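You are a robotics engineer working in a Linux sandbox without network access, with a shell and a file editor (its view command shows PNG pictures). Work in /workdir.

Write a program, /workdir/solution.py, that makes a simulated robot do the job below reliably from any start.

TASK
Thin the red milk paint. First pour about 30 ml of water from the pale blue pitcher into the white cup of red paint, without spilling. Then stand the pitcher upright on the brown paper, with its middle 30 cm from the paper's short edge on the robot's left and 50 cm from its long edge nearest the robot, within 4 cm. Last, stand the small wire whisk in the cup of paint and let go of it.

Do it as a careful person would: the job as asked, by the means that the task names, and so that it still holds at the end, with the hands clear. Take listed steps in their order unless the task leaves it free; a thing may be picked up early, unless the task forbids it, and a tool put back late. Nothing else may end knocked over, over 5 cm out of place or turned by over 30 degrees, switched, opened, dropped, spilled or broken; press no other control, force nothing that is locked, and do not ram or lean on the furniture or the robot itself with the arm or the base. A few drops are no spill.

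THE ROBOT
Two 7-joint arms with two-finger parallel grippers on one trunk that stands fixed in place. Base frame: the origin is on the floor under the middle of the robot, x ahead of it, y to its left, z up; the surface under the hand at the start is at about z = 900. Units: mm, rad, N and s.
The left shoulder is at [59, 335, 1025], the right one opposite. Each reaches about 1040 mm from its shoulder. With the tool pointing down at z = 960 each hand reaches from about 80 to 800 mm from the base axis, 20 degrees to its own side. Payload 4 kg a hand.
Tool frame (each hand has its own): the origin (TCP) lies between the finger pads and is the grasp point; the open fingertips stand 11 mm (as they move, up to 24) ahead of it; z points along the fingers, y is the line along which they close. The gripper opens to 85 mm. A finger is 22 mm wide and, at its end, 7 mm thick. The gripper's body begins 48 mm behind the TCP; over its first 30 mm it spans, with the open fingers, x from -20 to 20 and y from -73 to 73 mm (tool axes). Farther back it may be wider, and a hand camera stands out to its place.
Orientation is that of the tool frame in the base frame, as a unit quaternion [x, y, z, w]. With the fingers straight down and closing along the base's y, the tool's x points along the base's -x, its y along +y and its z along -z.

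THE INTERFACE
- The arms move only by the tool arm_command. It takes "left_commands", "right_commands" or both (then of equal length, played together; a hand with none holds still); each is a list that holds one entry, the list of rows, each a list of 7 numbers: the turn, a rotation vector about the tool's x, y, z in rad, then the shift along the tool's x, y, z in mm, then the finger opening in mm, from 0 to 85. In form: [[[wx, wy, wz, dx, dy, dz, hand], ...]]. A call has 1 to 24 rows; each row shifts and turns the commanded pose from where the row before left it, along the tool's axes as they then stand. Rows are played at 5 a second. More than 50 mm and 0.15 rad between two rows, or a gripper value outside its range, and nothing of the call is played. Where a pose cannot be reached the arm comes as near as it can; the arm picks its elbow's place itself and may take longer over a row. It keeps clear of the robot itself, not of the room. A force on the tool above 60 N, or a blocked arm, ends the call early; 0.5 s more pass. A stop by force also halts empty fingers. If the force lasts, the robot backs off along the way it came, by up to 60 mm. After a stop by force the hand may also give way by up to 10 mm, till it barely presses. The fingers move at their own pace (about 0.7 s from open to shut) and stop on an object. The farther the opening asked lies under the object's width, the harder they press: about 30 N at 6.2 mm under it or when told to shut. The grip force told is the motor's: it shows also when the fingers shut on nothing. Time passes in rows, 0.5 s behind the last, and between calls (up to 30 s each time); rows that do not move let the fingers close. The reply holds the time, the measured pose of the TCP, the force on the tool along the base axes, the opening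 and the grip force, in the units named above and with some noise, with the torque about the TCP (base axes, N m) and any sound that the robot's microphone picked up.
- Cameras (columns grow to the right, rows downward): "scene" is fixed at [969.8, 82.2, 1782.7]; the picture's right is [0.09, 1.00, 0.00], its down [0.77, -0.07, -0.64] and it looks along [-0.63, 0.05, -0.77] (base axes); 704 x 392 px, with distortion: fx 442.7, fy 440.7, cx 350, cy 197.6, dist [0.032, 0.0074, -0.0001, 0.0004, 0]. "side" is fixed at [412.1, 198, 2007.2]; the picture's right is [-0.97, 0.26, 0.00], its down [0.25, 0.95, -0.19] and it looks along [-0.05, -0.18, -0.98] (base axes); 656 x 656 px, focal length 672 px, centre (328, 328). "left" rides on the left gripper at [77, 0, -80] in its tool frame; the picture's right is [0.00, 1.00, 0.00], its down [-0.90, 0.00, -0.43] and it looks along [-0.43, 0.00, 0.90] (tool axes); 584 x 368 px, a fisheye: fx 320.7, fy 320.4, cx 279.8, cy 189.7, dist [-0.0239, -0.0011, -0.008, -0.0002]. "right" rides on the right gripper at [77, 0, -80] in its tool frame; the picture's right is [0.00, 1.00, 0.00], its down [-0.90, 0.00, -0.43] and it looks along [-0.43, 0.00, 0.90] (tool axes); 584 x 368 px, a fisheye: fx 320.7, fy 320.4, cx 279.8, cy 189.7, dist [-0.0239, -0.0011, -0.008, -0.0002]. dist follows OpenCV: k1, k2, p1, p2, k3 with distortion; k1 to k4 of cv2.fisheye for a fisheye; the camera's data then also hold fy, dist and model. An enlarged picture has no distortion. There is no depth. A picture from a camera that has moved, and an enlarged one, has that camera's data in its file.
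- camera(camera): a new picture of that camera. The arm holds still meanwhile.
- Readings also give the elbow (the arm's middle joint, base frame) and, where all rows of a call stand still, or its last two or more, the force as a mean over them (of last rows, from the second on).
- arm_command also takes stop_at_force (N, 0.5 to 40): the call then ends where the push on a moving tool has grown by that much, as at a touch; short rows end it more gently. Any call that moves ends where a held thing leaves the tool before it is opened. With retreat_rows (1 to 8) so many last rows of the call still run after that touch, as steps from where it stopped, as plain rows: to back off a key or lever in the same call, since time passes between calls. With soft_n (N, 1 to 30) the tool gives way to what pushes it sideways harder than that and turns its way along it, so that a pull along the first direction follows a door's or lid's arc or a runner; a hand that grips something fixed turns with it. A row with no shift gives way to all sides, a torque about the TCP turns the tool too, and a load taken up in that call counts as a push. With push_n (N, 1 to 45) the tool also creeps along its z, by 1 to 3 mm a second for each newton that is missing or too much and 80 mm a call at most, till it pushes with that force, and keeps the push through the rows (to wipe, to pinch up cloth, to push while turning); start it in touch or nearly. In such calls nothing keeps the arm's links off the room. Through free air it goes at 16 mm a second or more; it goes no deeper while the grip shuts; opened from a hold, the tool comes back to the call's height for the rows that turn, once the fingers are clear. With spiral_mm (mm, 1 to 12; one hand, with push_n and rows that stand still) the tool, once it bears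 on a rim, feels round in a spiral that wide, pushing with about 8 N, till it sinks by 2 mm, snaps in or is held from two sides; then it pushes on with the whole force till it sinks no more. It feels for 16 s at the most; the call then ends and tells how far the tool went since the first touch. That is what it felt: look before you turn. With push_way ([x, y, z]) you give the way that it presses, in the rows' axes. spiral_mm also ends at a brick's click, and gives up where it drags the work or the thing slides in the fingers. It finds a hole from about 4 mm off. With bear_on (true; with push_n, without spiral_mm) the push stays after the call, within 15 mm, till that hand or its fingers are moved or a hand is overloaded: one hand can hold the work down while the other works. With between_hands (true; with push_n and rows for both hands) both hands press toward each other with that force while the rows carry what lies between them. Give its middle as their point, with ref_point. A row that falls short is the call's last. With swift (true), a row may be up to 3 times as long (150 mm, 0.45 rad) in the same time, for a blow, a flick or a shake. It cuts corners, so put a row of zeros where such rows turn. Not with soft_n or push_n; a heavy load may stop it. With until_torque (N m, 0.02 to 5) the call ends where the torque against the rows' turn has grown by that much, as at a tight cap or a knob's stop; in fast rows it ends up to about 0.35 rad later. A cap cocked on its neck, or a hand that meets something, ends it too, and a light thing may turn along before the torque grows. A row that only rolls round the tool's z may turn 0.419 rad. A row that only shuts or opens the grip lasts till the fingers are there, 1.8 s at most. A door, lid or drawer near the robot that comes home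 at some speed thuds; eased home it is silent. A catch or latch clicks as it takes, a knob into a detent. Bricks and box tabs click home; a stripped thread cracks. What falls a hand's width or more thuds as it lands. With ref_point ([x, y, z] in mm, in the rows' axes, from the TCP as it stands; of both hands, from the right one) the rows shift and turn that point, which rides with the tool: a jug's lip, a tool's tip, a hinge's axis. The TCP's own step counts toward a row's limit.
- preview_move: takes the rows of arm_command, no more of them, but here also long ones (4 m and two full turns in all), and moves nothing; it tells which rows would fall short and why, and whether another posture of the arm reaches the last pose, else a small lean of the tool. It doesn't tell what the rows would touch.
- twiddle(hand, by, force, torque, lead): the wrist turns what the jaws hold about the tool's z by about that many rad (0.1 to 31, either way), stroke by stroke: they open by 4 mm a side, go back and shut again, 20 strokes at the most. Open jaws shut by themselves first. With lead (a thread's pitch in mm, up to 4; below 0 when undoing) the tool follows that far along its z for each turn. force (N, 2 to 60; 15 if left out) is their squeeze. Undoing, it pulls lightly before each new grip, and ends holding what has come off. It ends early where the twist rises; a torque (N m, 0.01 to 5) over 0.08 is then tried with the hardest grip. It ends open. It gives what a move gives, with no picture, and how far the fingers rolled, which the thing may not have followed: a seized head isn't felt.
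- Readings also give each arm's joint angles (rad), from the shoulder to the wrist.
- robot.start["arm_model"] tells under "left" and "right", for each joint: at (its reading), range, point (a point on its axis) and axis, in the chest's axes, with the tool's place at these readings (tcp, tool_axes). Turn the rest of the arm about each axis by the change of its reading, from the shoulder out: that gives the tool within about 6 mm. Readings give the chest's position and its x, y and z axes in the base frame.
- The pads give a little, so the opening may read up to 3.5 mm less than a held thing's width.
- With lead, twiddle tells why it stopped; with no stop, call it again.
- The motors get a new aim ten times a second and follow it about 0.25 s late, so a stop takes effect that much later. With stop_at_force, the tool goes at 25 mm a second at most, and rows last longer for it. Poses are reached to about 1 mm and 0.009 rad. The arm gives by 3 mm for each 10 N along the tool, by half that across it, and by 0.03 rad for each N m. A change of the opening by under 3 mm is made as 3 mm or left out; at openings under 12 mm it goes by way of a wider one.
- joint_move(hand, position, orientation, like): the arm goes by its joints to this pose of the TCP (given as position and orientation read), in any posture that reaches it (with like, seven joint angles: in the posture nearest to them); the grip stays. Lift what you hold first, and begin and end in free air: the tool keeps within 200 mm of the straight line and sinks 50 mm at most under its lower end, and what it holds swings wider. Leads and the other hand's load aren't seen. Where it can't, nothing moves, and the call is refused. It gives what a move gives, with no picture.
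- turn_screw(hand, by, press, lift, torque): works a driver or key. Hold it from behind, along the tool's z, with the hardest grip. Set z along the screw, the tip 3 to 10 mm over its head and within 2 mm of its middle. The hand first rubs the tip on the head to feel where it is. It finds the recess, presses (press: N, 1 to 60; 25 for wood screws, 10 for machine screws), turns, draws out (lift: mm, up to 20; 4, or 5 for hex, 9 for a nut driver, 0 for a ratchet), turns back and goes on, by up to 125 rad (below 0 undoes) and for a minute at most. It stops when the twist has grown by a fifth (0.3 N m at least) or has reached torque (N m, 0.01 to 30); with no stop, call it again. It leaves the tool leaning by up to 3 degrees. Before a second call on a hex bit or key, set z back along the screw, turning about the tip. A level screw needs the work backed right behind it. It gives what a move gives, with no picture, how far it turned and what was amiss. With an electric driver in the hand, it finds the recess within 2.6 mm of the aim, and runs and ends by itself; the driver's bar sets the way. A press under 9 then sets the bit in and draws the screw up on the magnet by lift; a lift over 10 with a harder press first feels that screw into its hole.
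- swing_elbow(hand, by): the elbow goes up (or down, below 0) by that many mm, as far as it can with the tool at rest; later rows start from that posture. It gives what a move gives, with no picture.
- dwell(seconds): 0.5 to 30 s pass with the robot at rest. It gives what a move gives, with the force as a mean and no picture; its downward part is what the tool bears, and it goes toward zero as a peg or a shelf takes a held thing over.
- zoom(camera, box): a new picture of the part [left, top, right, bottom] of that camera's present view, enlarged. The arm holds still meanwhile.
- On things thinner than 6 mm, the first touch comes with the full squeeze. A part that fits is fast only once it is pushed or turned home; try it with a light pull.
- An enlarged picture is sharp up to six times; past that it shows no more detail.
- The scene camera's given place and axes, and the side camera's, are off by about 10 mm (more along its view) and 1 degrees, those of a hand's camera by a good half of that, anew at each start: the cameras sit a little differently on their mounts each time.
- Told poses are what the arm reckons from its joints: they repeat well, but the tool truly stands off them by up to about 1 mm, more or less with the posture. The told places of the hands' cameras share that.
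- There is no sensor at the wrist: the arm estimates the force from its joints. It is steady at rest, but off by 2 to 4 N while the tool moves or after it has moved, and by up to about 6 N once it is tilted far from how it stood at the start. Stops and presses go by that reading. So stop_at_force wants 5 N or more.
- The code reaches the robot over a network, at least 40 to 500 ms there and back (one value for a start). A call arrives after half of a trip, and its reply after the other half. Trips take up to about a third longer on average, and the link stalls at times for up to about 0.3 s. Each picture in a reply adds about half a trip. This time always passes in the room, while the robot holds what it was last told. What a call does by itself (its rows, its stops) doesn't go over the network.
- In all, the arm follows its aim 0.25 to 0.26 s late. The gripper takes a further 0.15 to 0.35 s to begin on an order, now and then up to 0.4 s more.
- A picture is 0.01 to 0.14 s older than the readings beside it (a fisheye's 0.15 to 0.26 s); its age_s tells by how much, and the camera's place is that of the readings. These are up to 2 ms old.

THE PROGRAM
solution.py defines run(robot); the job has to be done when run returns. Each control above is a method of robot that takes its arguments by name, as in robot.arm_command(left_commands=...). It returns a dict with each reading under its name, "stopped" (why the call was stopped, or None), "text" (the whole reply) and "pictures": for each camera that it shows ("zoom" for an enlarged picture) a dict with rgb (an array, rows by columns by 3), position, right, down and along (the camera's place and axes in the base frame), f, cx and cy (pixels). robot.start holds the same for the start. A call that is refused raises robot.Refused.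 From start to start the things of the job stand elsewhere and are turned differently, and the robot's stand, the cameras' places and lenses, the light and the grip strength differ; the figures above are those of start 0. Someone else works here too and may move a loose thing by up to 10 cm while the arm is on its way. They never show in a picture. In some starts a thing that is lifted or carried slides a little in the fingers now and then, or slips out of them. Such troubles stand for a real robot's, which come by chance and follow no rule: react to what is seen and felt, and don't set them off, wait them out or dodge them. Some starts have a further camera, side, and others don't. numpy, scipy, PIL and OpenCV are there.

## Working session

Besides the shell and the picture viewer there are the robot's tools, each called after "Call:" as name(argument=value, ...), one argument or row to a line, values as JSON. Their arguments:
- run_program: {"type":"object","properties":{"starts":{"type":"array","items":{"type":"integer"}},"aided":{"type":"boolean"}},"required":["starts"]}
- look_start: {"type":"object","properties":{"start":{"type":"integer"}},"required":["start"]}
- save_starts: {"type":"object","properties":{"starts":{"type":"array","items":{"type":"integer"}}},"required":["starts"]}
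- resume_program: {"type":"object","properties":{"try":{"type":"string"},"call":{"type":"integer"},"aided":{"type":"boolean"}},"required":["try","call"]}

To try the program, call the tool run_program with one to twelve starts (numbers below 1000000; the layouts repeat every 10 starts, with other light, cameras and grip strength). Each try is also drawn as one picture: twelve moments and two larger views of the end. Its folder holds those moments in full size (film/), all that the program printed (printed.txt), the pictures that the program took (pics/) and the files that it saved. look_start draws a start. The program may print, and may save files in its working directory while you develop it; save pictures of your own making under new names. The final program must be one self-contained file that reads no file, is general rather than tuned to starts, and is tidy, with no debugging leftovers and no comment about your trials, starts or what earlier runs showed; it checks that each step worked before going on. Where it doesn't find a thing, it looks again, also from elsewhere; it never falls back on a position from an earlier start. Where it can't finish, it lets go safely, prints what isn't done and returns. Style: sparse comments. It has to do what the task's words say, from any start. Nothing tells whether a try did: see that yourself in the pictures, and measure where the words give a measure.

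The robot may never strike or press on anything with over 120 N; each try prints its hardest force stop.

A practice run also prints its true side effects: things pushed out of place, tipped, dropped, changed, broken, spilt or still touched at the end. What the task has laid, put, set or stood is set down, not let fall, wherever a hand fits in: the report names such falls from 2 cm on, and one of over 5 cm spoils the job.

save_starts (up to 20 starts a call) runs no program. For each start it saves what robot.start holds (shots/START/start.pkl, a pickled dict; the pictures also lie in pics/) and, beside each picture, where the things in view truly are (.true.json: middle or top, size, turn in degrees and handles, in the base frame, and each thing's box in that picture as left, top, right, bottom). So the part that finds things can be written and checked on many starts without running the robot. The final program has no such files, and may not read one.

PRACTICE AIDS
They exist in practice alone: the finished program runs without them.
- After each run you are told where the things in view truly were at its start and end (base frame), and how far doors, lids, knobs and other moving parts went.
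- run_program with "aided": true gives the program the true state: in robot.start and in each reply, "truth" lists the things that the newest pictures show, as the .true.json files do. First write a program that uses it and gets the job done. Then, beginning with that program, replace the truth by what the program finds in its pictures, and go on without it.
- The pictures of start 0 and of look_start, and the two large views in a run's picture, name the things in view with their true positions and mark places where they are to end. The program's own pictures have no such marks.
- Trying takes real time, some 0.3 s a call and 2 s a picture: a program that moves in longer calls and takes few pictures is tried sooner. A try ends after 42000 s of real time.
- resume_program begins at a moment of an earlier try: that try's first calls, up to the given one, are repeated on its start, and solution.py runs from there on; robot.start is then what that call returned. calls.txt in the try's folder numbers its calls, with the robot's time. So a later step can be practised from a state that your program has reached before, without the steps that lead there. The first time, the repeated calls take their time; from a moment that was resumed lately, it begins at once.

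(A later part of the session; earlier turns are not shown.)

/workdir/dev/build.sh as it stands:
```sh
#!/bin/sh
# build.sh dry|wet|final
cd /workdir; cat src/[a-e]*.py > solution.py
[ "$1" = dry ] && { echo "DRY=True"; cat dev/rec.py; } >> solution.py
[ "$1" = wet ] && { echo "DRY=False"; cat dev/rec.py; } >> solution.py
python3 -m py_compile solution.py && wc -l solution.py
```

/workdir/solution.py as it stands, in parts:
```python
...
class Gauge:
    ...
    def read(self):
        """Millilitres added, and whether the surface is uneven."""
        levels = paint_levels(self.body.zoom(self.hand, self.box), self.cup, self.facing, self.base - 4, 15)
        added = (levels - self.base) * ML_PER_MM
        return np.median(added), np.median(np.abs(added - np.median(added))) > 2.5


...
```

```bash
cd /workdir; cat src/d_plan.py; cat dev/mc.py; ls runs | tail -5; ps aux | grep python | head
```

```text
# ---------------------------------------------------------------- planning

BALLS = {
    "pitcher": np.array([[0, 0, 66, 65], [0, 0, 110, 50], [48, 0, 131, 15], [65, 0, 142, 7]]
                        + [[*p, 26] for p in np.r_[ring(33, 26)[::6], ring(42, 48)[::6]]]
                        + [[*p, 10] for p in ring(46, 136)[::5]] + [[*p, 11] for p in JUG_HANDLE]),
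    "cup": np.array([[*p, 24] for p in np.r_[ring(38, 55)[::4], ring(28, 22)[::8]]]),
    "whisk": np.array([[-38, 0, 0, 7], [-12, 0, 0, 7], [14, 0, 0, 7], [40, 0, 0, 7], [72, 0, 0, 12], [104, 0, 0, 17.0]])}
Grip = collections.namedtuple("Grip", "open held back")
GRIPS = {"pitcher": Grip(85, 60, 80), "whisk": Grip(25, 10, 110)}
CARRY_HEIGHT = 18.0
JUG_CENTRE = np.array([0, 0, 55.0])
FIRST_TILT, DRY_TILT, MOST_TILT = rad([38, 57, 78])
TILTS = np.linspace(FIRST_TILT, MOST_TILT, 5)


def angles_of(T):
    """Heading and downward tilt of a pose's x."""
    return np.arctan2(-T[..., 0, 1], T[..., 1, 1]), np.arctan2(-T[..., 2, 0], T[..., 2, 2])


def jug_grip(side, lean):
    """The tool in the pitcher's frame: one finger in the neck, the other behind the handle."""
    down = np.array([[0, side, 0], [side, 0, 0], [0, 0, -1.0]]).T
    return pose([-76.5, 0, 117], about("y", rad(15)) @ down @ about("y", lean))


def whisk_grip(side, lean, along):
    return pose([along, 0, 17], about("y", -lean) @ np.diag([side, -side, -1.0]))


def pouring(cup, yaw, tilt):
    """The pitcher's pose at a tilt, with its lip toward the cup's middle and its belly clear of the rim."""
    yaw, tilt = np.broadcast_arrays(yaw, tilt)
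    back = np.interp(np.degrees(tilt), [30, 45, 60], [42, 19, 13])
    high = np.interp(np.degrees(tilt), [30, 45, 60, 75], [165, 133, 108, 102])
    R = about("z", yaw) @ about("y", tilt)
    return pose(place_of(cup) - heading(yaw) * back[..., None] + high[..., None] * UP - R @ JUG_LIP, R)


def pressing(cup, bearing, pitch):
    """The tool that comes from this bearing and lays its open fingers on the cup's rim."""
    R = about("z", bearing + np.pi) @ about("y", pitch) @ np.array([[0, 0, 1], [0, -1, 0], [1, 0, 0.0]]).T
    return pose(place_of(cup) + CUP_RIM * UP + 24 * heading(bearing) + R @ [11, 0, -2], R)


def whisk_in_cup(cup, bearing, roll, above=0.0):
    """The whisk with its wires on the cup's bottom and its handle on the rim, or on its way there."""
    R = about("z", bearing + np.pi) @ about("y", rad(41 if above else 37.5)) @ about("x", roll)
    return pose(place_of(cup) + (20.5 + above) * UP - max(26 - above / 3, 0) * heading(bearing) - R @ WHISK_HEAD, R)


class Room:
    """Distances to whatever stands on the table, from a map of heights and from balls."""
    CELL = 10.0
    LOW = np.array([60.0, -700.0, TABLE])
    SHAPE = (92, 150, 30)

    def __init__(self, heights):
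        self.balls, self.radii = np.array([[0, 0, -9e3]]), np.zeros(1)
        solid = np.arange(self.SHAPE[2]) * self.CELL <= np.broadcast_to(heights, self.SHAPE[:2])[..., None]
        self.field = ndimage.distance_transform_edt(~solid).astype(np.float32) * self.CELL

    @classmethod
    def floor(cls):
        return cls.LOW + np.stack(np.meshgrid(*map(np.arange, cls.SHAPE[:2]), 0, indexing="ij"), -1)[:, :, 0] * cls.CELL

    def beside(self, balls, radii):
        room = copy.copy(self)
        room.balls, room.radii = np.r_[self.balls, balls], np.r_[self.radii, radii]
        return room

    def including(self, name, T):
        return self.beside(carry(T, BALLS[name][:, :3]), BALLS[name][:, 3])

    def gap(self, points, radii):
        at = (points - self.LOW) / self.CELL
        inside = np.clip(at, 0, np.array(self.SHAPE) - 1)
        distance = ndimage.map_coordinates(self.field, np.moveaxis(inside, -1, 0), order=1)
        standing = (np.hypot(distance, norm(at - inside) * self.CELL) - radii).min(-1)
        return np.minimum(standing, gap_between(points, radii, self.balls, self.radii))

    def gap_of(self, name, T):
        return self.gap(carry(T, BALLS[name][:, :3]), BALLS[name][:, 3])


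class Ways(dict):
    """Ways to do a step, as arrays with one entry for each way. Ease below 0 is unfit, 1 is ample."""
    __getattr__ = dict.__getitem__

    def __call__(self, index):
        return Ways({key: value[index] for key, value in self.items()})

    @property
    def merit(self):
        return np.sqrt(np.maximum(self.ease, 0)) - self.cost

    @property
    def top(self):
        return self.merit[self.ease > 0].max(initial=-2)

    def best(self, count, kind=None):
        """The best that are fit; only one of each kind, if kinds are given."""
        order = np.argsort(-self.merit)
        order = order[self.ease[order] > 0]
        if kind is not None:
            order = order[np.sort(np.unique(np.round(kind[order]), axis=0, return_index=True)[1])]
        return self(order[:count])

    def times(self, options):
        """Each of these ways with each of the options."""
        i, j = combinations(np.arange(len(self.ease)), np.arange(len(options.ease)))
        a, b = self(i), options(j)
        return Ways({**a, **b}, ease=np.minimum(a.ease, b.ease), cost=a.cost + b.cost)


def combinations(*lists):
    return [grid.ravel() for grid in np.meshgrid(*lists, indexing="ij")]


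def ease_of(arm, q, room, opening, fingers=True):
    """How well a posture keeps off joint limits, full stretch and obstacles."""
    balls = arm.balls(q, opening)
    keep = np.ones(len(BALL_RADII), bool)
    keep[:3], keep[FINGERS] = False, fingers
    return np.min([(arm.slack(q) - 0.08) / 0.25, (np.abs(q[:, 3]) - 0.2) / 0.4, (arm.own_gap(balls) - 25) / 50,
                   (room.gap(balls[:, keep], BALL_RADII[keep]) - 8) / 30, np.ones(len(q))], 0)


def track(arm, q, ease, paths, room, opening, fingers=True):
    """Follows tool paths (ways x steps) as the arm would; gives the postures and each way's least ease."""
    postures, q, ease = np.zeros(paths.shape[:2] + (7,)), q.copy(), ease.copy()
    for step in range(paths.shape[1]):
        live = np.flatnonzero(ease > 0)
        if len(live):
            new, reached = arm.solve(paths[live, step], q[live], 4)
            reached &= np.abs(new - q[live]).max(1) < 0.9
            ease[live] = np.minimum(ease[live], np.where(reached, ease_of(arm, new, room, opening, fingers), -1))
            q[live] = new
        postures[:, step] = q
    return postures, ease


def approaches(arm, near, work, ready, cost, room, opening):
    """Ways to the work poses: by the joints to an entry posture, then straight to ready and on to the work."""
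    q, i = arm.postures(work, near, max(10, 600 // len(work)))
    work, ready, low = work[i], ready[i], np.arange(len(i)) % 3 == 2
    inward = unit((arm.shoulder - place_of(ready)) * [1, 1, 0])
    entry = shifted(ready, np.where(low[:, None], 5 * UP + 25 * inward, 50 * UP + 30 * inward))
    paths = np.concatenate([work[None], blend(work, ready, 3), blend(ready, entry, 1)]).swapaxes(0, 1)
    postures, ease = track(arm, q, np.ones(len(q)), paths, room, opening, False)
    return Ways(index=i, q=q, entry=postures[:, -1], approach=postures, ready=ready, ease=ease, cost=cost[i] + 0.1 * low)


def grasps(arm, near, name, T, room, misses=0):
    if name == "pitcher":
        side, lean = combinations([1, -1], rad([0, -13, 13, -19, 19]))
        grips, cost = np.array(list(map(jug_grip, side, lean))), (lean / rad(22)) ** 4
    else:
        side, lean = combinations([1, -1], rad([0, 20, -18]))
        along = (-27, -35, -18)[misses % 3]
        grips, cost = np.array([whisk_grip(*option, along) for option in zip(side, lean)]), 1.2 * lean ** 2 + 0.2 * (lean < 0)
    ways = approaches(arm, near, T @ grips, T @ grips @ pose([0, 0, -GRIPS[name].back]), cost, room, GRIPS[name].open)
    ways["grip"] = grips[ways.index]
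    return ways.best(110, np.c_[ways.index, ways.q[:, [0, 2, 4]] * 3])


def holds(arm, near, cup, room):
    bearing, pitch = combinations(rad(np.arange(0, 360, 10.0)), rad([8, 16]))
    work = pressing(cup, bearing, pitch)
    ways = approaches(arm, near, work, shifted(work, 70 * UP + 50 * heading(bearing)), 4 * pitch ** 2, room, 85)
    ways.update(bearing=bearing[ways.index], pitch=pitch[ways.index])
    return ways.best(90, np.c_[ways.index, ways.q[:, 4] > 0, ways.q[:, 2] > 0])


def jug_routes(start, ends, swing, bow, room, steps=14):
    """Pitcher paths that turn by swing and bow sideways; between their ends they are upright and as low as can be."""
    t = np.arange(steps + 1) / steps
    (yaw, first), (_, last) = angles_of(start), angles_of(ends)
    leaving, arriving = ramp(t, 0.55, 0.2), ramp(t, 0.45, 0.8)
    R = about("z", yaw + np.outer(swing, np.minimum(t / 0.9, 1))) @ about("y", first * leaving + np.outer(last, arriving))
    a, b = carry(start, JUG_CENTRE[None]), carry(ends, JUG_CENTRE[None])
    places = a + (b - a) * t[:, None] + np.cross(UP, unit(b - a)) * np.outer(bow, np.sin(np.pi * t))[..., None]
    low = TABLE + CARRY_HEIGHT + JUG_CENTRE[2]
    places[..., 2] = low + np.maximum(a[..., 2] - low, 0) * leaving + np.maximum(b[..., 2] - low, 0) * arriving
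    paths = pose(places - R @ JUG_CENTRE, R)
    lifts = np.array([0, 15, 30, 45, 60.0])
    clear = [room.gap_of("pitcher", shifted(paths, lift * UP)) > 12 for lift in lifts[:-1]]
    lift = lifts[np.argmax(clear + [np.ones_like(clear[0])], 0)]
    lift[:, [0, -1]] *= np.c_[first + 0 * last, last] < rad(20)
    lift[:, 1:-1] = ndimage.maximum_filter1d(lift, 3, axis=1)[:, 1:-1]
    paths = shifted(paths, lift[..., None] * UP)
    return Ways(path=paths, swing=swing, ease=np.minimum(room.gap_of("pitcher", paths[:, 1:-1]).min(1) / 10, 1),
                cost=lift.mean(1) / 200 + np.abs(bow) / 2000 + np.abs(swing) / 40)


SWINGS, BOWS = combinations(rad(np.arange(-300, 301, 12.0)), [0, -90, 90, -180, 180])


def carried(arm, ways, routes, room, name, back):
    """Each grasp with each route that the arm can follow and then draw back from; in batches, to spare memory."""
    found = []
    for batch in np.array_split(np.arange(len(ways.ease)), len(ways.ease) // 5 + 1):
        both = ways(batch).times(routes)
        tools = both.path @ both.grip[:, None]
        tools = np.concatenate([tools, tools[:, -1:] @ pose([0, 0, -back])], 1)
        postures, ease = track(arm, both.q, both.ease, tools, room, GRIPS[name].held)
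        found.append(Ways(both, postures=postures, ease=ease)(ease > 0))
    return Ways({key: np.concatenate([part[key] for part in found]) for key in found[0]})


def pours(arm, ways, jug, cup, room):
    yaw = angles_of(jug)[0] + SWINGS
    tipping = pouring(cup, yaw[:, None], TILTS)
    routes = jug_routes(jug, tipping[:, 0], SWINGS, BOWS, room.including("cup", cup))
    routes.update(yaw=yaw, path=np.concatenate([routes.path, tipping[:, 1:]], 1),
                  ease=np.minimum(routes.ease, room.gap_of("pitcher", tipping).min(1) / 10))
    return carried(arm, ways, routes.best(200), room.including("cup", cup), "pitcher", 0)


def placings(arm, ways, jug, spot, room):
    turned = about("z", angles_of(jug)[0] + SWINGS)
    ends = pose(spot - turned @ JUG_MIDDLE, turned)
    routes = jug_routes(jug, ends, SWINGS, BOWS, room)
    routes["path"] = np.concatenate([routes.path, ends[:, None]], 1)
    return carried(arm, ways, routes.best(200), room, "pitcher", 65)


def dips(arm, ways, whisk, cup, room):
    bearing, roll = combinations(rad(np.arange(0, 360, 15.0)), rad([0, -25, 25, -50, 50]))
    lifted = shifted(whisk, 130 * UP)
    over, *inside = [whisk_in_cup(cup, bearing, roll, above) for above in (123, 63, 15, 0)]
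    paths = np.concatenate([[lifted + 0 * over], blend(lifted, over, 8), inside]).swapaxes(0, 1)
    ease = np.minimum(room.gap_of("whisk", paths[:, :-2]).min(1) / 12, 1)
    routes = Ways(handle=bearing, roll=roll, path=paths, ease=ease, cost=0.15 * roll ** 2)
    return carried(arm, ways.best(24, np.c_[ways.index, ways.q[:, [0, 2, 4]] * 1.5]), routes, room, "whisk", 60)


def handle_clears(handle, bearing):
    return np.abs(wrap(handle - bearing)) > rad(112)


def leaving_room(ways, holder, worker, name, options):
    """Adds to each hold's cost what it takes from the other arm's best way with that thing."""
    balls = holder.balls(ways.q)[:, 3:]
    postures = np.concatenate([options.approach[:, ::2], options.postures], 1)
    path = options.path[:, :-2] if name == "whisk" else options.path
    links = worker.balls(postures.reshape(-1, 7), GRIPS[name].held)[:, 5:].reshape(len(postures), postures.shape[1] * 20, 3)
    thing = carry(path, BALLS[name][:, :3]).reshape(len(path), path.shape[1] * len(BALLS[name]), 3)
    swept = np.concatenate([links, thing], 1)
    radii = np.r_[np.tile(BALL_RADII[5:] + 8, postures.shape[1]), np.tile(BALLS[name][:, 3], path.shape[1])]
    merits = np.zeros(len(balls))
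    for k, own in enumerate(balls):
        ease = np.minimum(options.ease, gap_between(swept, radii, own, BALL_RADII[3:]) / 22)
        if name == "whisk":
            ease[~handle_clears(options.handle, ways.bearing[k])] = -1
        merits[k] = Ways(options, ease=ease).top
    return Ways(ways, leaves=merits, cost=ways.cost + (1 - merits) * (1 if name == "pitcher" else 0.4))
import os; os.environ['OMP_NUM_THREADS']=os.environ['OPENBLAS_NUM_THREADS']='1'
exec(open('/workdir/dev/joblib.py').read())
import io,contextlib,multiprocessing as mp
class Kin(Mock):
    def __init__(s):
        Mock.__init__(s,0); s.arms={h:Arm(s.start,h) for h in HANDS}; s.q={h:np.array(s.start[h+'_joint angles']) for h in HANDS}; s.open={h:85. for h in HANDS}; s.j=None; s.notes=[]
    def rep(s,h):
        T=s.arms[h].forward(s.q[h][None])[0][0]
        return {'stopped':None,h+'_position':place_of(T),h+'_orientation':quaternion(axes_of(T)),h+'_joint angles':s.q[h],h+'_opening':s.open[h]}
    def joint_move(s,hand,position,orientation,like): s.q[hand]=np.array(like); return s.rep(hand)
    def dwell(s,seconds): return {'stopped':None}
    def arm_command(s,left_commands=None,right_commands=None,**o):
        h='left' if left_commands else 'right'; T=s.arms[h].forward(s.q[h][None])[0][0]
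        for r in (left_commands or right_commands)[0]:
            T=T@pose(r[3:6],rotation(np.array(r[:3]))); s.q[h]=s.arms[h].solve(T[None],s.q[h][None],3)[0][0]
            s.open[h]=r[6] or (60 if T[2,3]>960 else 10)
        return s.rep(h)
Job.confirm=lambda j,h,n:None
Job.see_grip=lambda j:None
Job.check_grip=lambda j:None
Job.mind_grip=lambda j,strictly=True:None
Job.press=Job.keep_pressing=lambda j:None
Job.search=lambda j,*a:None
Body.look=lambda b,h:None
fit_shape=lambda *a:(None,1)
def meter(j,yaw):
    j.tilt=FIRST_TILT; j.tip(yaw,rad(74),.05); j.tip(yaw,FIRST_TILT,.05); j.poured=30
Job.meter=meter
_sd=Job.set_down
def sd(j,T):
    f=j.body.follow; j.body.follow=lambda h,w,st,**o:f(h,[T@j.grip] if 'stop_at_force' in o else w,st); _sd(j,T); del j.body.follow; print('put',end=' ')
Job.set_down=sd
def layout(k):
    r=np.random.default_rng(k); at,stand,H=R[100]; d=r.integers(-1,2,2)*50; d3=np.r_[d,0]
    H=ndimage.shift(H,d/10,order=0,mode='nearest'); room=Room(H); W=shifted(at['whisk'],d3)
    while True:
        yaw=r.uniform(-np.pi,np.pi); J=pose(np.r_[r.uniform([500,150],[710,340]),TABLE]+d3+19.6*heading(yaw),about('z',yaw)); C=pose(np.r_[r.uniform([190,-235],[530,-115]),TABLE]+d3)
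        if room.including('whisk',W).gap(place_of(C)[None,None]+40*UP,np.zeros(1))>38 and norm(place_of(C)-carry(W,np.array([[x,0,0] for x in(-40,40,110)]))).min()>90: break
    return dict(pitcher=J,cup=C,whisk=W),stand+d3,room,d
def one(k):
    at,stand,room,d=layout(k); t=time.time(); out=io.StringIO()
    def survey(j):
        j.at=dict(at); j.stand=stand; j.fixed=room
        for h in HANDS: j.rest(h)
    Job.survey=survey
    with contextlib.redirect_stdout(out): run(Kin())
    o=out.getvalue().replace('\n',' ').replace('Trying again: ','').replace('Done, with about 30 ml poured.','OK')
    s='%d d%s jug %s %d cup %s %.0fs %s'%(k,d,carry(at['pitcher'],np.array([[-19.6,0,0]]))[0,:2].round(),D(angles_of(at['pitcher'])[0]),place_of(at['cup'])[:2].round(),time.time()-t,o[:110]+' ... '+o[-150:] if len(o)>260 else o)
    print(s,flush=True)
if __name__=='__main__':
    with mp.Pool(2) as p: p.map(one,eval(sys.argv[1]),1)
042_start165
042_start166
042_start167
042_start168
042_start169
agent     6694  0.0  0.0   4320  2612 ?        S    21:12   0:00 grep python
```

```bash
cd /workdir; cp solution.py old/solution_wet_042.py; sh dev/build.sh final; python3 - <<'E'
import ast,collections,re
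src=open('/workdir/solution.py').read()
t=ast.parse(src)
defs=[]
for n in ast.walk(t):
    if isinstance(n,(ast.FunctionDef,ast.ClassDef)): defs.append(n.name)
for n in t.body:
    if isinstance(n,ast.Assign):
        for x in ast.walk(n):
            if isinstance(x,ast.Name) and isinstance(x.ctx,ast.Store): defs.append(x.id)
for d in defs:
    if len(re.findall(r'\b'+d+r'\b',src))<2: print('unused',d)
for f in ast.walk(t):
    if isinstance(f,ast.FunctionDef):
        st={x.id for x in ast.walk(f) if isinstance(x,ast.Name) and isinstance(x.ctx,ast.Store)}|{a.arg for a in f.args.args}
        ld={x.id for x in ast.walk(f) if isinstance(x,ast.Name) and isinstance(x.ctx,ast.Load)}
        u=st-ld-{'_','self','cls'}
        if u: print(f.name,u)
print(max(map(len,src.splitlines())))
E
grep -n "#" solution.py | grep -v -- "-----"; cat src/c1_calib.py src/c2_colour.py src/c3_find.py
```

```text
1637 solution.py
unused __call__
outline {'hulls'}
144
568:# The whisk's frame: origin in the middle of the handle, x toward the wires.
1062:# Where the hand cameras go to see the table: hand, camera place, point looked at, roll in degrees.
1071:ML_PER_RAD = 1100.0  # what the pitcher gives in the end for a tilt past the brink
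1072:ML_AHEAD = 14.0  # the tilt is set for this much more than is wanted, to keep the stream brisk
1074:# A still, a stirred and a churning surface: ml that it reads too low, its scatter, and the odds that it looks uneven.


def table_grid(step, height=TABLE):
    x, y = np.meshgrid(np.arange(110, 930, step), np.arange(-560, 740, step), indexing="ij")
    return np.stack([x, y, 0 * x + height], -1).astype(float)


def from_above(view, image, grid):
    """The image laid out on the grid, and where that is well seen."""
    pixels = view.project(grid)
    rays = grid - view.eye
    return view.sample(image, pixels), view.usable(pixels) & (norm(rays[..., :2]) < -1.3 * rays[..., 2])


def summit(scores):
    """The place of the highest score, between the cells."""
    i, j = np.unravel_index(scores.argmax(), scores.shape)
    if not (0 < i < len(scores) - 1 and 0 < j < scores.shape[1] - 1):
        return None
    lines = scores[i - 1:i + 2, j], scores[i, j - 1:j + 2]
    return np.array([i, j]) + [(a - c) / (2 * (a - 2 * b + c) - 1e-9) for a, b, c in lines]


def shared_marks(views, reach):
    """Marks on the table that two views show: the two views' numbers and the two places."""
    step, half = 2.0, 8
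    grid = table_grid(step)
    maps, marks = [], []
    for view in views:
        image, seen = from_above(view, np.log(view.rgb[..., 1] + 12), grid)
        maps.append((cv2.GaussianBlur(image, (0, 0), 0.8), ndimage.minimum_filter(seen, 2 * half + 5, mode="constant")))
    for a, (image, seen) in enumerate(maps):
        corners = cv2.goodFeaturesToTrack(image, 200, 0.004, 7, mask=seen.astype(np.uint8), blockSize=7)
        for j, i in np.reshape([] if corners is None else corners, (-1, 2)).astype(int):
            patch, r = image[i - half:i + half + 1, j - half:j + half + 1], half + reach
            for b, (second, also_seen) in enumerate(maps):
                window = second[max(i - r, 0):i + r + 1, max(j - r, 0):j + r + 1]
                if b == a or not also_seen[i, j] or window.size < (2 * r + 1) ** 2:
                    continue
                scores = cv2.matchTemplate(window, patch, cv2.TM_CCOEFF_NORMED)
                peak = summit(scores)
                if peak is not None and scores.max() > 0.88 and (scores > scores.max() - 0.04).sum() < 16:
                    marks.append([a, b, *grid[i, j], *(grid[i, j] + step * np.r_[peak - reach, 0])])
    marks = np.reshape(marks, (-1, 8))
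    return marks[:, :2].astype(int), marks[:, 2:].reshape(-1, 2, 3)


def calibrate(views, mount_error):
    """Finds how the hand cameras sit on their mounts, so that all views agree about the table."""
    spread = np.tile([6, 6, 8, 0.012, 0.012, 0.012], 2)
    for reach, tolerance in ((14, 3.0), (4, 0.7)):
        pairs, places = shared_marks(views, reach)
        now = np.array([view.pose() for view in views])[pairs]
        rays = np.einsum("npji,npj->npi", axes_of(now), places - place_of(now))
        along = unit((place_of(now[:, 0]) - place_of(now[:, 1]))[:, :2])

        def misfit(x):
            errors = dict(zip(HANDS, (x * spread).reshape(2, 6)))
            T = np.array([view.pose(errors[view.camera]) for view in views])[pairs]
            d = np.einsum("npij,npj->npi", axes_of(T), rays)
            hits = place_of(T) + d * (TABLE - place_of(T)[..., 2:]) / d[..., 2:]
            apart = (hits[:, 0] - hits[:, 1])[:, :2]
            across = apart[:, 0] * along[:, 1] - apart[:, 1] * along[:, 0]
            return np.r_[across / tolerance, (apart * along).sum(1) / tolerance, x]

        x = np.concatenate([mount_error[hand] for hand in HANDS]) / spread
        fit = optimize.least_squares(misfit, x, loss="cauchy")
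        for hand, error in zip(HANDS, (fit.x * spread).reshape(2, 6)):
            mount_error[hand][:] = error


# ---------------------------------------------------------------- colours

def ramp(value, zero, one):
    return np.clip((value - zero) / (one - zero), 0, 1)


def tints(view):
    """Red over green, green over blue and brightness, as logarithms counted from the brown paper's."""
    if "tints" not in view.cache:
        r, g, b = np.moveaxis(np.log(cv2.GaussianBlur(view.rgb, (0, 0), 0.7) + 5), -1, 0)
        image = np.dstack([r - g, g - b, g])
        pixels = view.project(table_grid(16.0)[6:-4, 4:-26].reshape(-1, 3))
        samples = view.sample(image, pixels[view.usable(pixels)])
        if len(samples) < 10:
            samples = image[::16, ::16].reshape(-1, 3)
        warmth = samples[:, 0] + samples[:, 1]
        samples = samples[warmth >= np.percentile(warmth, 20)]
        if len(view.paper_tints) >= 4:
            usual = np.median(view.paper_tints[:4], 0)
            samples = np.r_[samples[norm(samples[:, :2] - usual[:2]) < 0.08], [usual] * 20]
        alike = norm(samples[:, None, :2] - samples[:, :2]) < 0.05
        view.paper_tints.append(np.median(samples[alike[alike.sum(1).argmax()]], 0))
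        view.cache["tints"] = np.moveaxis(image - view.paper_tints[-1], -1, 0)
    return view.cache["tints"]


def colour(view, name):
    """How much each pixel has of the named colour, from 0 to 1."""
    if name not in view.cache:
        u, v, light = tints(view)
        recipes = {
            "pale": lambda: ramp(u + v, -0.05, -0.3) * ramp(light, -1.3, -0.7),
            "blue": lambda: ramp(u, -0.04, -0.17) * ramp(v, 0.0, -0.08) * ramp(u - v, 0.16, 0.08) * ramp(light, -1.3, -0.7),
            "red": lambda: ramp(u - v, 0.15, 0.6),
            "paper": lambda: ramp(np.hypot(u, 0.8 * v), 0.12, 0.07) * ramp(light, -1.1, -0.8),
        }
        view.cache[name] = recipes[name]().astype(np.float32)
    return view.cache[name]


def layer(views, name, grid):
    """The colour at each grid point, as the mean of the views that show the point."""
    total, count = 0.0, 0.0
    for view in views:
        pixels = view.project(grid)
        seen = view.usable(pixels)
        total, count = total + seen * view.sample(colour(view, name), pixels), count + seen
    return (total / np.maximum(count, 1)).astype(np.float32), count > 0


# ---------------------------------------------------------------- shapes, as lists of convex parts

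def ring(radius, height):
    return radius * heading(np.arange(48) * np.pi / 24) + height * UP


def lathe(rings):
    return [np.r_[a, b] for a, b in zip(rings, rings[1:])]


def tube(points, width, thickness):
    """Rings along a curve in the xz plane."""
    across = np.cross(unit(np.gradient(points, axis=0)), [0, 1, 0])
    c, s, _ = heading(np.arange(12) * np.pi / 6).T[..., None]
    return [p + c * a * thickness / 2 + s * [0, width / 2, 0] for p, a in zip(points, across)]


def jug_rings():
    """The pitcher's frame: origin under the body's axis, x toward the spout."""
    rings = [ring(radius, height) for height, radius in [
        (0, 42), (15, 56), (30, 63.7), (45, 66.6), (60, 66.6), (75, 64), (90, 58.8), (105, 53.4), (116, 48.5)]]
    angle, knots = np.abs(np.degrees(wrap(np.arange(48) * np.pi / 24))), [0, 7.5, 15, 30, 60, 90, 135, 180]
    rim = ring(1, 1) * np.interp(angle, knots, [72, 70.8, 67.3, 58.2, 53.6, 51.6, 54.5, 58.8])[:, None]
    rim[:, 2] = np.interp(angle, knots, [147, 146.5, 146.5, 143.5, 142.5, 141, 143.3, 145.5])
    return rings + [rings[-1] + (rim - rings[-1]) * [0.3, 0.3, 0.5], rim]


JUG_LIP = np.array([72, 0, 147.0])
JUG_MIDDLE = np.array([-12, 0, 0.0])
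JUG_HANDLE = np.array([[-60, 0, 39], [-88, 0, 60], [-99, 0, 79], [-103, 0, 103], [-96, 0, 135], [-85, 0, 150], [-72, 0, 140],
                       [-52, 0, 125.0]])
JUG_BODY = lathe(jug_rings())
JUG_EAR = lathe(tube(JUG_HANDLE, 16, 13))
JUG = JUG_BODY + JUG_EAR
CUP_RIM, CUP_RADIUS = 75.0, 57.0
# The whisk's frame: origin in the middle of the handle, x toward the wires.
WHISK_HANDLE = lathe(tube(np.array([[-42, 0, 0], [42, 0, 0.0]]), 11, 11))
WHISK_HEAD = np.array([104.5, 0, 0])
SHAPES = {"pitcher": JUG, "cup": lathe([ring(46, 0), ring(60, CUP_RIM)]),
          "whisk": WHISK_HANDLE + lathe(tube(np.array([[42, 0, 0], [125, 0, 0.0]]), 34, 34))}


def silhouette(view, T, shape):
    mask = np.zeros(view.rgb.shape[:2], np.uint8)
    for part in shape:
        corners = np.clip(view.project(carry(T, part)), -2000, 2000)
        cv2.fillConvexPoly(mask, cv2.convexHull(np.round(corners * 16).astype(np.int32)), 1, shift=4)
    return mask


def outline(view, T, shape):
    """Points of the shape on its outline in the view, and the outward directions in the picture."""
    hulls, points, normals = [], [], []
    for part in shape:
        pixels = view.project(carry(T, part))
        order = cv2.convexHull(pixels.astype(np.float32), returnPoints=False).ravel()
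        for a, b in zip(order, np.roll(order, -1)):
            side = pixels[b] - pixels[a]
            t = (np.arange(min(int(norm(side) / 3) + 1, 30)) + 0.5) / min(int(norm(side) / 3) + 1, 30)
            points.append(part[a] + np.outer(t, part[b] - part[a]))
            normals.append(np.tile(unit([side[1], -side[0]]), (len(t), 1)))
    points, normals = np.concatenate(points), np.concatenate(normals)
    pixels = view.project(carry(T, points))
    mask = silhouette(view, T, shape).astype(np.float32)
    outer = (view.sample(mask, pixels + 1.8 * normals) < 0.1) & (view.sample(mask, pixels + 5 * normals) < 0.1)
    return points[outer], normals[outer]


def edges_near(view, name, pixels, normals, reach):
    """How far out along each normal the colour ends, and how clearly."""
    steps = np.linspace(-1.5, 1.5, 37) * reach
    lines = pixels[:, None] + steps[:, None] * normals[:, None]
    profile = view.sample(colour(view, name), lines)
    fall = -ndimage.gaussian_filter1d(profile, 2.5, axis=1, order=1)[:, 6:-6] * 6.3
    fall *= np.exp(-0.3 * (steps[6:-6] / reach) ** 2)
    weights = np.maximum(fall - 0.7 * fall.max(1, keepdims=True), 1e-9)
    weights *= np.abs(np.arange(25) - fall.argmax(1)[:, None]) < 4
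    return weights @ steps[6:-6] / weights.sum(1), fall.max(1) * view.usable(lines).all(1)


def fit_shape(views, name, shape, T, freedom, reaches=(14, 8, 4, 3)):
    """Moves the shape till its outline lies on the colour's edges; freedom is the likely error of the pose, in its
    own axes. Also gives the share of the visible outline that found an edge."""
    freedom, x = np.array(freedom, float), np.zeros(6)

    def moved(x):
        return T @ pose(x[:3] * freedom[:3], rotation(x[3:] * freedom[3:]))

    for reach in reaches:
        found, shown = [], 0
        for view in views:
            points, normals = outline(view, moved(x), shape)
            pixels = view.project(carry(moved(x), points))
            scale = view.focal[0] / norm(place_of(T) - view.eye)
            out, clear = edges_near(view, name, pixels, normals, max(reach * scale, 3))
            good, shown = clear > 0.25, shown + view.usable(pixels).sum()
            found.append((view, points[good], normals[good], (pixels * normals).sum(1)[good] + out[good], max(scale, 0.8)))

        def misfit(x):
            return np.concatenate([((view.project(carry(moved(x), points)) * normals).sum(1) - at) / scale / (reach / 3)
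                                   for view, points, normals, at, scale in found] + [x])

        fit = optimize.least_squares(misfit, x, loss="cauchy")
        x = fit.x
    return moved(x), (np.abs(fit.fun[:-6]) < 2.2).sum() / max(shown, 60)


# ---------------------------------------------------------------- finding things

def disc(inner, outer, step):
    reach = np.arange(-(outer // step), outer // step + 1) * step
    distance = np.hypot(*np.meshgrid(reach, reach))
    kernel = ((distance >= inner) & (distance <= outer)).astype(np.float32)
    return kernel / kernel.sum()


def best_spot(score, grid):
    i = np.unravel_index(score.argmax(), score.shape)
    return grid[i], score[i]


def find_jug(views):
    step = 5.0
    grid = table_grid(step)
    score = sum(cv2.filter2D(layer(views, "blue", grid + height * UP)[0], -1, disc(0, radius, step))
                for height, radius in ((20, 52), (60, 64), (120, 48))) / 3
    spot, score = best_spot(score, grid)
    if score < 0.45:
        return None
    views = sorted(views, key=lambda view: norm(view.eye - spot))[:6]
    T, _ = fit_shape(views, "blue", JUG_BODY, pose(spot), [20, 20, 0, 0, 0, 0], (25, 10))
    turned, covered = T @ pose(R=about("z", rad(np.arange(0, 360, 8.0)))), 0
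    for view in views:
        gain = (2 * colour(view, "blue") - 0.8) * view.free * (1 - silhouette(view, T, JUG_BODY[:-2]))
        covered = covered + np.array([gain[silhouette(view, J, JUG_BODY[-2:] + JUG_EAR) > 0].sum() for J in turned])
    return refind_jug(views, turned[covered.argmax()])


def refind_jug(views, T):
    T, share = fit_shape(views, "blue", JUG, T, [15, 15, 0, 0, 0, 0.2])
    return T if share > 0.55 else None


def find_cup(views):
    """A pale rim with red paint under it."""
    step = 4.0
    grid = table_grid(step)
    paint = cv2.filter2D(layer(views, "red", grid + 44 * UP)[0], -1, disc(0, 40, step))
    rim = cv2.filter2D(layer(views, "pale", grid + CUP_RIM * UP)[0], -1, disc(50, 60, step))
    spot, score = best_spot(np.minimum(paint, 0.6) * rim, grid)
    return refind_cup(views, pose(spot)) if score > 0.12 else None


def refind_cup(views, T):
    """Lays a ring on the bright ridge of the rim."""
    reach = np.arange(-95, 96.0)
    grid = place_of(T) + np.stack(np.meshgrid(reach, reach, CUP_RIM, indexing="ij"), -1)[:, :, 0]
    total, weights = 0.0, 1e-9
    for view in views:
        pixels = view.project(grid)
        image = view.sample(np.log(view.rgb[..., 2] + 8), pixels)
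        ridge = np.clip(10 * (cv2.GaussianBlur(image, (0, 0), 1) - cv2.GaussianBlur(image, (0, 0), 4)), -1, 1)
        weight = ndimage.minimum_filter(view.usable(pixels), 7) * (300 / norm(view.eye - place_of(T))) ** 4
        total, weights = total + weight * ridge, weights + weight
    kernel = disc(CUP_RADIUS - 1.5, CUP_RADIUS + 1.5, 1.0)
    shown = cv2.filter2D((weights > 1e-6).astype(np.float32), -1, kernel)
    score = (cv2.filter2D((total / weights).astype(np.float32), -1, kernel) / np.maximum(shown, 0.4))[65:-65, 65:-65]
    peak = summit(score)
    return None if peak is None or score.max() < 0.45 else shifted(T, np.r_[peak - 30, 0])


def find_whisk(views):
    """The whisk lying on the table: a thin red bar with pale wires at one end."""
    step = 2.0
    grid = table_grid(step, TABLE + 8)
    red, pale = layer(views, "red", grid)[0], layer(views, "pale", grid)[0]
    i, j = np.nonzero(red > 0.5)
    if not len(i):
        return None
    yaws = rad(np.arange(0, 360, 4.0))

    def probe(image, xs, ys):
        offsets = np.einsum("yab,pb->pya", about("z", yaws), [[x, y, 0] for x in xs for y in ys]) / step
        padded = np.pad(image, 60)
        return sum(padded[i[:, None] + 60 + o[:, 0], j[:, None] + 60 + o[:, 1]] for o in np.round(offsets).astype(int)) / len(offsets)

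    length = np.linspace(-36, 36, 7)
    score = probe(red, length, [0]) - probe(red, length, [-10, 10]) - probe(red, [-50, 52, 60], [0]) \
        + np.minimum(probe(pale, [52, 60, 68, 76], [-2, 2]), 0.4)
    k, y = np.unravel_index(score.argmax(), score.shape)
    if score[k, y] < 0.6:
        return None
    return refind_whisk(views, pose(grid[i[k], j[k]], about("z", yaws[y]) @ about("y", -rad(4.5))))


def refind_whisk(views, T):
    T, share = fit_shape(views, "red", WHISK_HANDLE, T, [6, 6, 0, 0, 0, 0.1], (7, 4, 3))
    return T if share > 0.42 else None


FIND = {"pitcher": find_jug, "cup": find_cup, "whisk": find_whisk}
REFIND = {"pitcher": refind_jug, "cup": refind_cup, "whisk": refind_whisk}


def largest(mask):
    labels, _ = ndimage.label(ndimage.binary_opening(mask, iterations=2))
    return labels == 1 + np.bincount(labels.ravel(), minlength=2)[1:].argmax()


def fit_line(along, across):
    """Slope and offset of the line that most of the points lie on."""
    offsets = across - np.outer(np.linspace(-0.3, 0.3, 61), along)
    votes = np.exp(-0.5 * ((offsets[:, :, None] - offsets[:, None]) / 6) ** 2).sum(2)
    s, k = np.unravel_index(votes.argmax(), votes.shape)
    close = np.abs(offsets[s] - offsets[s, k]) < 12
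    return np.polyfit(along[close], across[close], 1)


def find_stand(views):
    """The place on the paper where the pitcher is to stand."""
    step = 4.0
    grid = table_grid(step) - [30, 0, 0]
    paper, seen = layer(views, "paper", grid)
    sheet = largest(paper > 0.5)
    rows, columns = np.flatnonzero(sheet.sum(1) > 40), np.flatnonzero(sheet.sum(0) > 40)
    last, first = sheet.shape[1] - 1 - sheet[rows, ::-1].argmax(1), sheet[:, columns].argmax(0)
    left = grid[rows, last][seen[rows, np.minimum(last + 3, sheet.shape[1] - 1)]]
    near = grid[first, columns][seen[np.maximum(first - 3, 0), columns]]
    if min(len(left), len(near)) < 30:
        return None
    (a, left_at), (b, near_at) = fit_line(left[:, 0], left[:, 1] + step / 2), fit_line(near[:, 1], near[:, 0] - step / 2)
    return np.r_[np.linalg.solve([[-a, 1], [1, -b]], [left_at - FROM_LEFT * np.hypot(1, a), near_at + FROM_NEAR * np.hypot(1, b)]), TABLE]


def height_map(views, things):
    """Heights of what else is on the table: space is taken where no view shows paper through it."""
    floor = Room.floor()
    sheet = np.argwhere(largest(layer(views, "paper", floor)[0] > 0.4))[:, ::-1].astype(np.int32)
    sheet = cv2.fillConvexPoly(np.zeros(floor.shape[:2], np.float32), cv2.convexHull(sheet), 1)
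    inner = cv2.erode(sheet, np.ones((3, 3)))
    cells = floor[:, :, None] + (np.arange(22) + 0.5)[:, None] * Room.CELL * UP
    clear, taken = 0, 0
    for view in views:
        pixels = view.project(cells)
        known = cv2.dilate(sum(silhouette(view, T, SHAPES[name]) for name, T in things.items()), np.ones((9, 9)))
        ground = (view.on_plane(pixels, TABLE) - Room.LOW)[..., 1::-1] / Room.CELL
        telling = (view.sample(view.free * (known == 0), pixels) > 0.99) & (view.sample(inner, ground) > 0.5)
        bare = view.sample(cv2.erode(colour(view, "paper"), np.ones((3, 3))), pixels) > 0.5
        clear, taken = clear + (telling & bare), taken + (telling & ~bare)
    heights = np.cumprod((clear == 0) & (taken >= 2), 2).sum(2) * Room.CELL
    heights[:, np.flatnonzero(sheet.sum(0) > 20).max() + 9:] = UNSURVEYED_HEIGHT
    return ndimage.maximum_filter(heights, 3)


def paint_levels(view, cup, facing, low, high):
    """The height at which the liquid ends on the cup's inner wall, at several headings. Paint is redder than the
    wall, water on top of it less so."""
    heights = low[:, None] + np.arange(0, high, 0.05)
    directions = heading(facing[:, None] + rad(np.linspace(-4, 4, 15)))
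    points = place_of(cup) + directions[:, :, None] * (43 + 0.11 * heights)[:, None, :, None] + heights[:, None, :, None] * UP
    rgb = view.sample(view.rgb, view.project(points)) + 4
    redness = np.median(np.log(rgb[..., 0] / rgb[..., 1]), 1)
    sign = -1 if np.percentile(redness[:, :40], 75) > 0.55 else 1
    edge = sign * ndimage.gaussian_filter1d(redness, 10, axis=1, order=1, mode="nearest")
    return heights[np.arange(len(heights)), edge.argmax(1)]
```

```bash
cd /workdir; sed -i 's/    hulls, points, normals = \[\], \[\], \[\]/    points, normals = [], []/' src/c2_colour.py; sh dev/build.sh final; grep -n hulls solution.py; cp -r src old/src9; cp solution.py old/solution_final_a.py; sed -n 1,12p dev/joblib.py | cut -c1-200; (sed 's/mp.Pool(2)/mp.Pool(1)/' dev/mc.py > dev/mc1.py; nohup nice -n 19 python3 dev/mc1.py "range(6,66)" > dev/mc_a.txt 2>&1 &)
```

```text
1637 solution.py
exec(open('/workdir/dev/off.py').read()); exec(compile(open('/workdir/src/e_job.py').read(),'e_job','exec'))
sys.path.insert(0,'/workdir/dev'); from mock import Mock
np.set_printoptions(linewidth=200,suppress=True,precision=2)
D=lambda a:np.round(np.degrees(wrap(np.array(a)))).astype(int)
R=pickle.load(open('/workdir/dev/rooms2.pkl','rb'))
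def state(n,e):
    j=Job(Mock(n%10)); _,j.stand,H=R[100+n%10]; j.fixed=Room(H); j.at=dict(e['at']); j.held=e['held']; j.grip=e['grip']
    for h in HANDS:
        j.body.now[h+'_joint angles']=e['q'][h]; j.body.now[h+'_position']=place_of(e['tools'][h]); j.body.now[h+'_orientation']=quaternion(axes_of(e['tools'][h])); j.body.now[h+'_opening']=e['opening
    if e['bearing'] is not None: j.hold=Ways(bearing=e['bearing'])
    return j
def terms(arm,q,room,opening,fingers=True):
```

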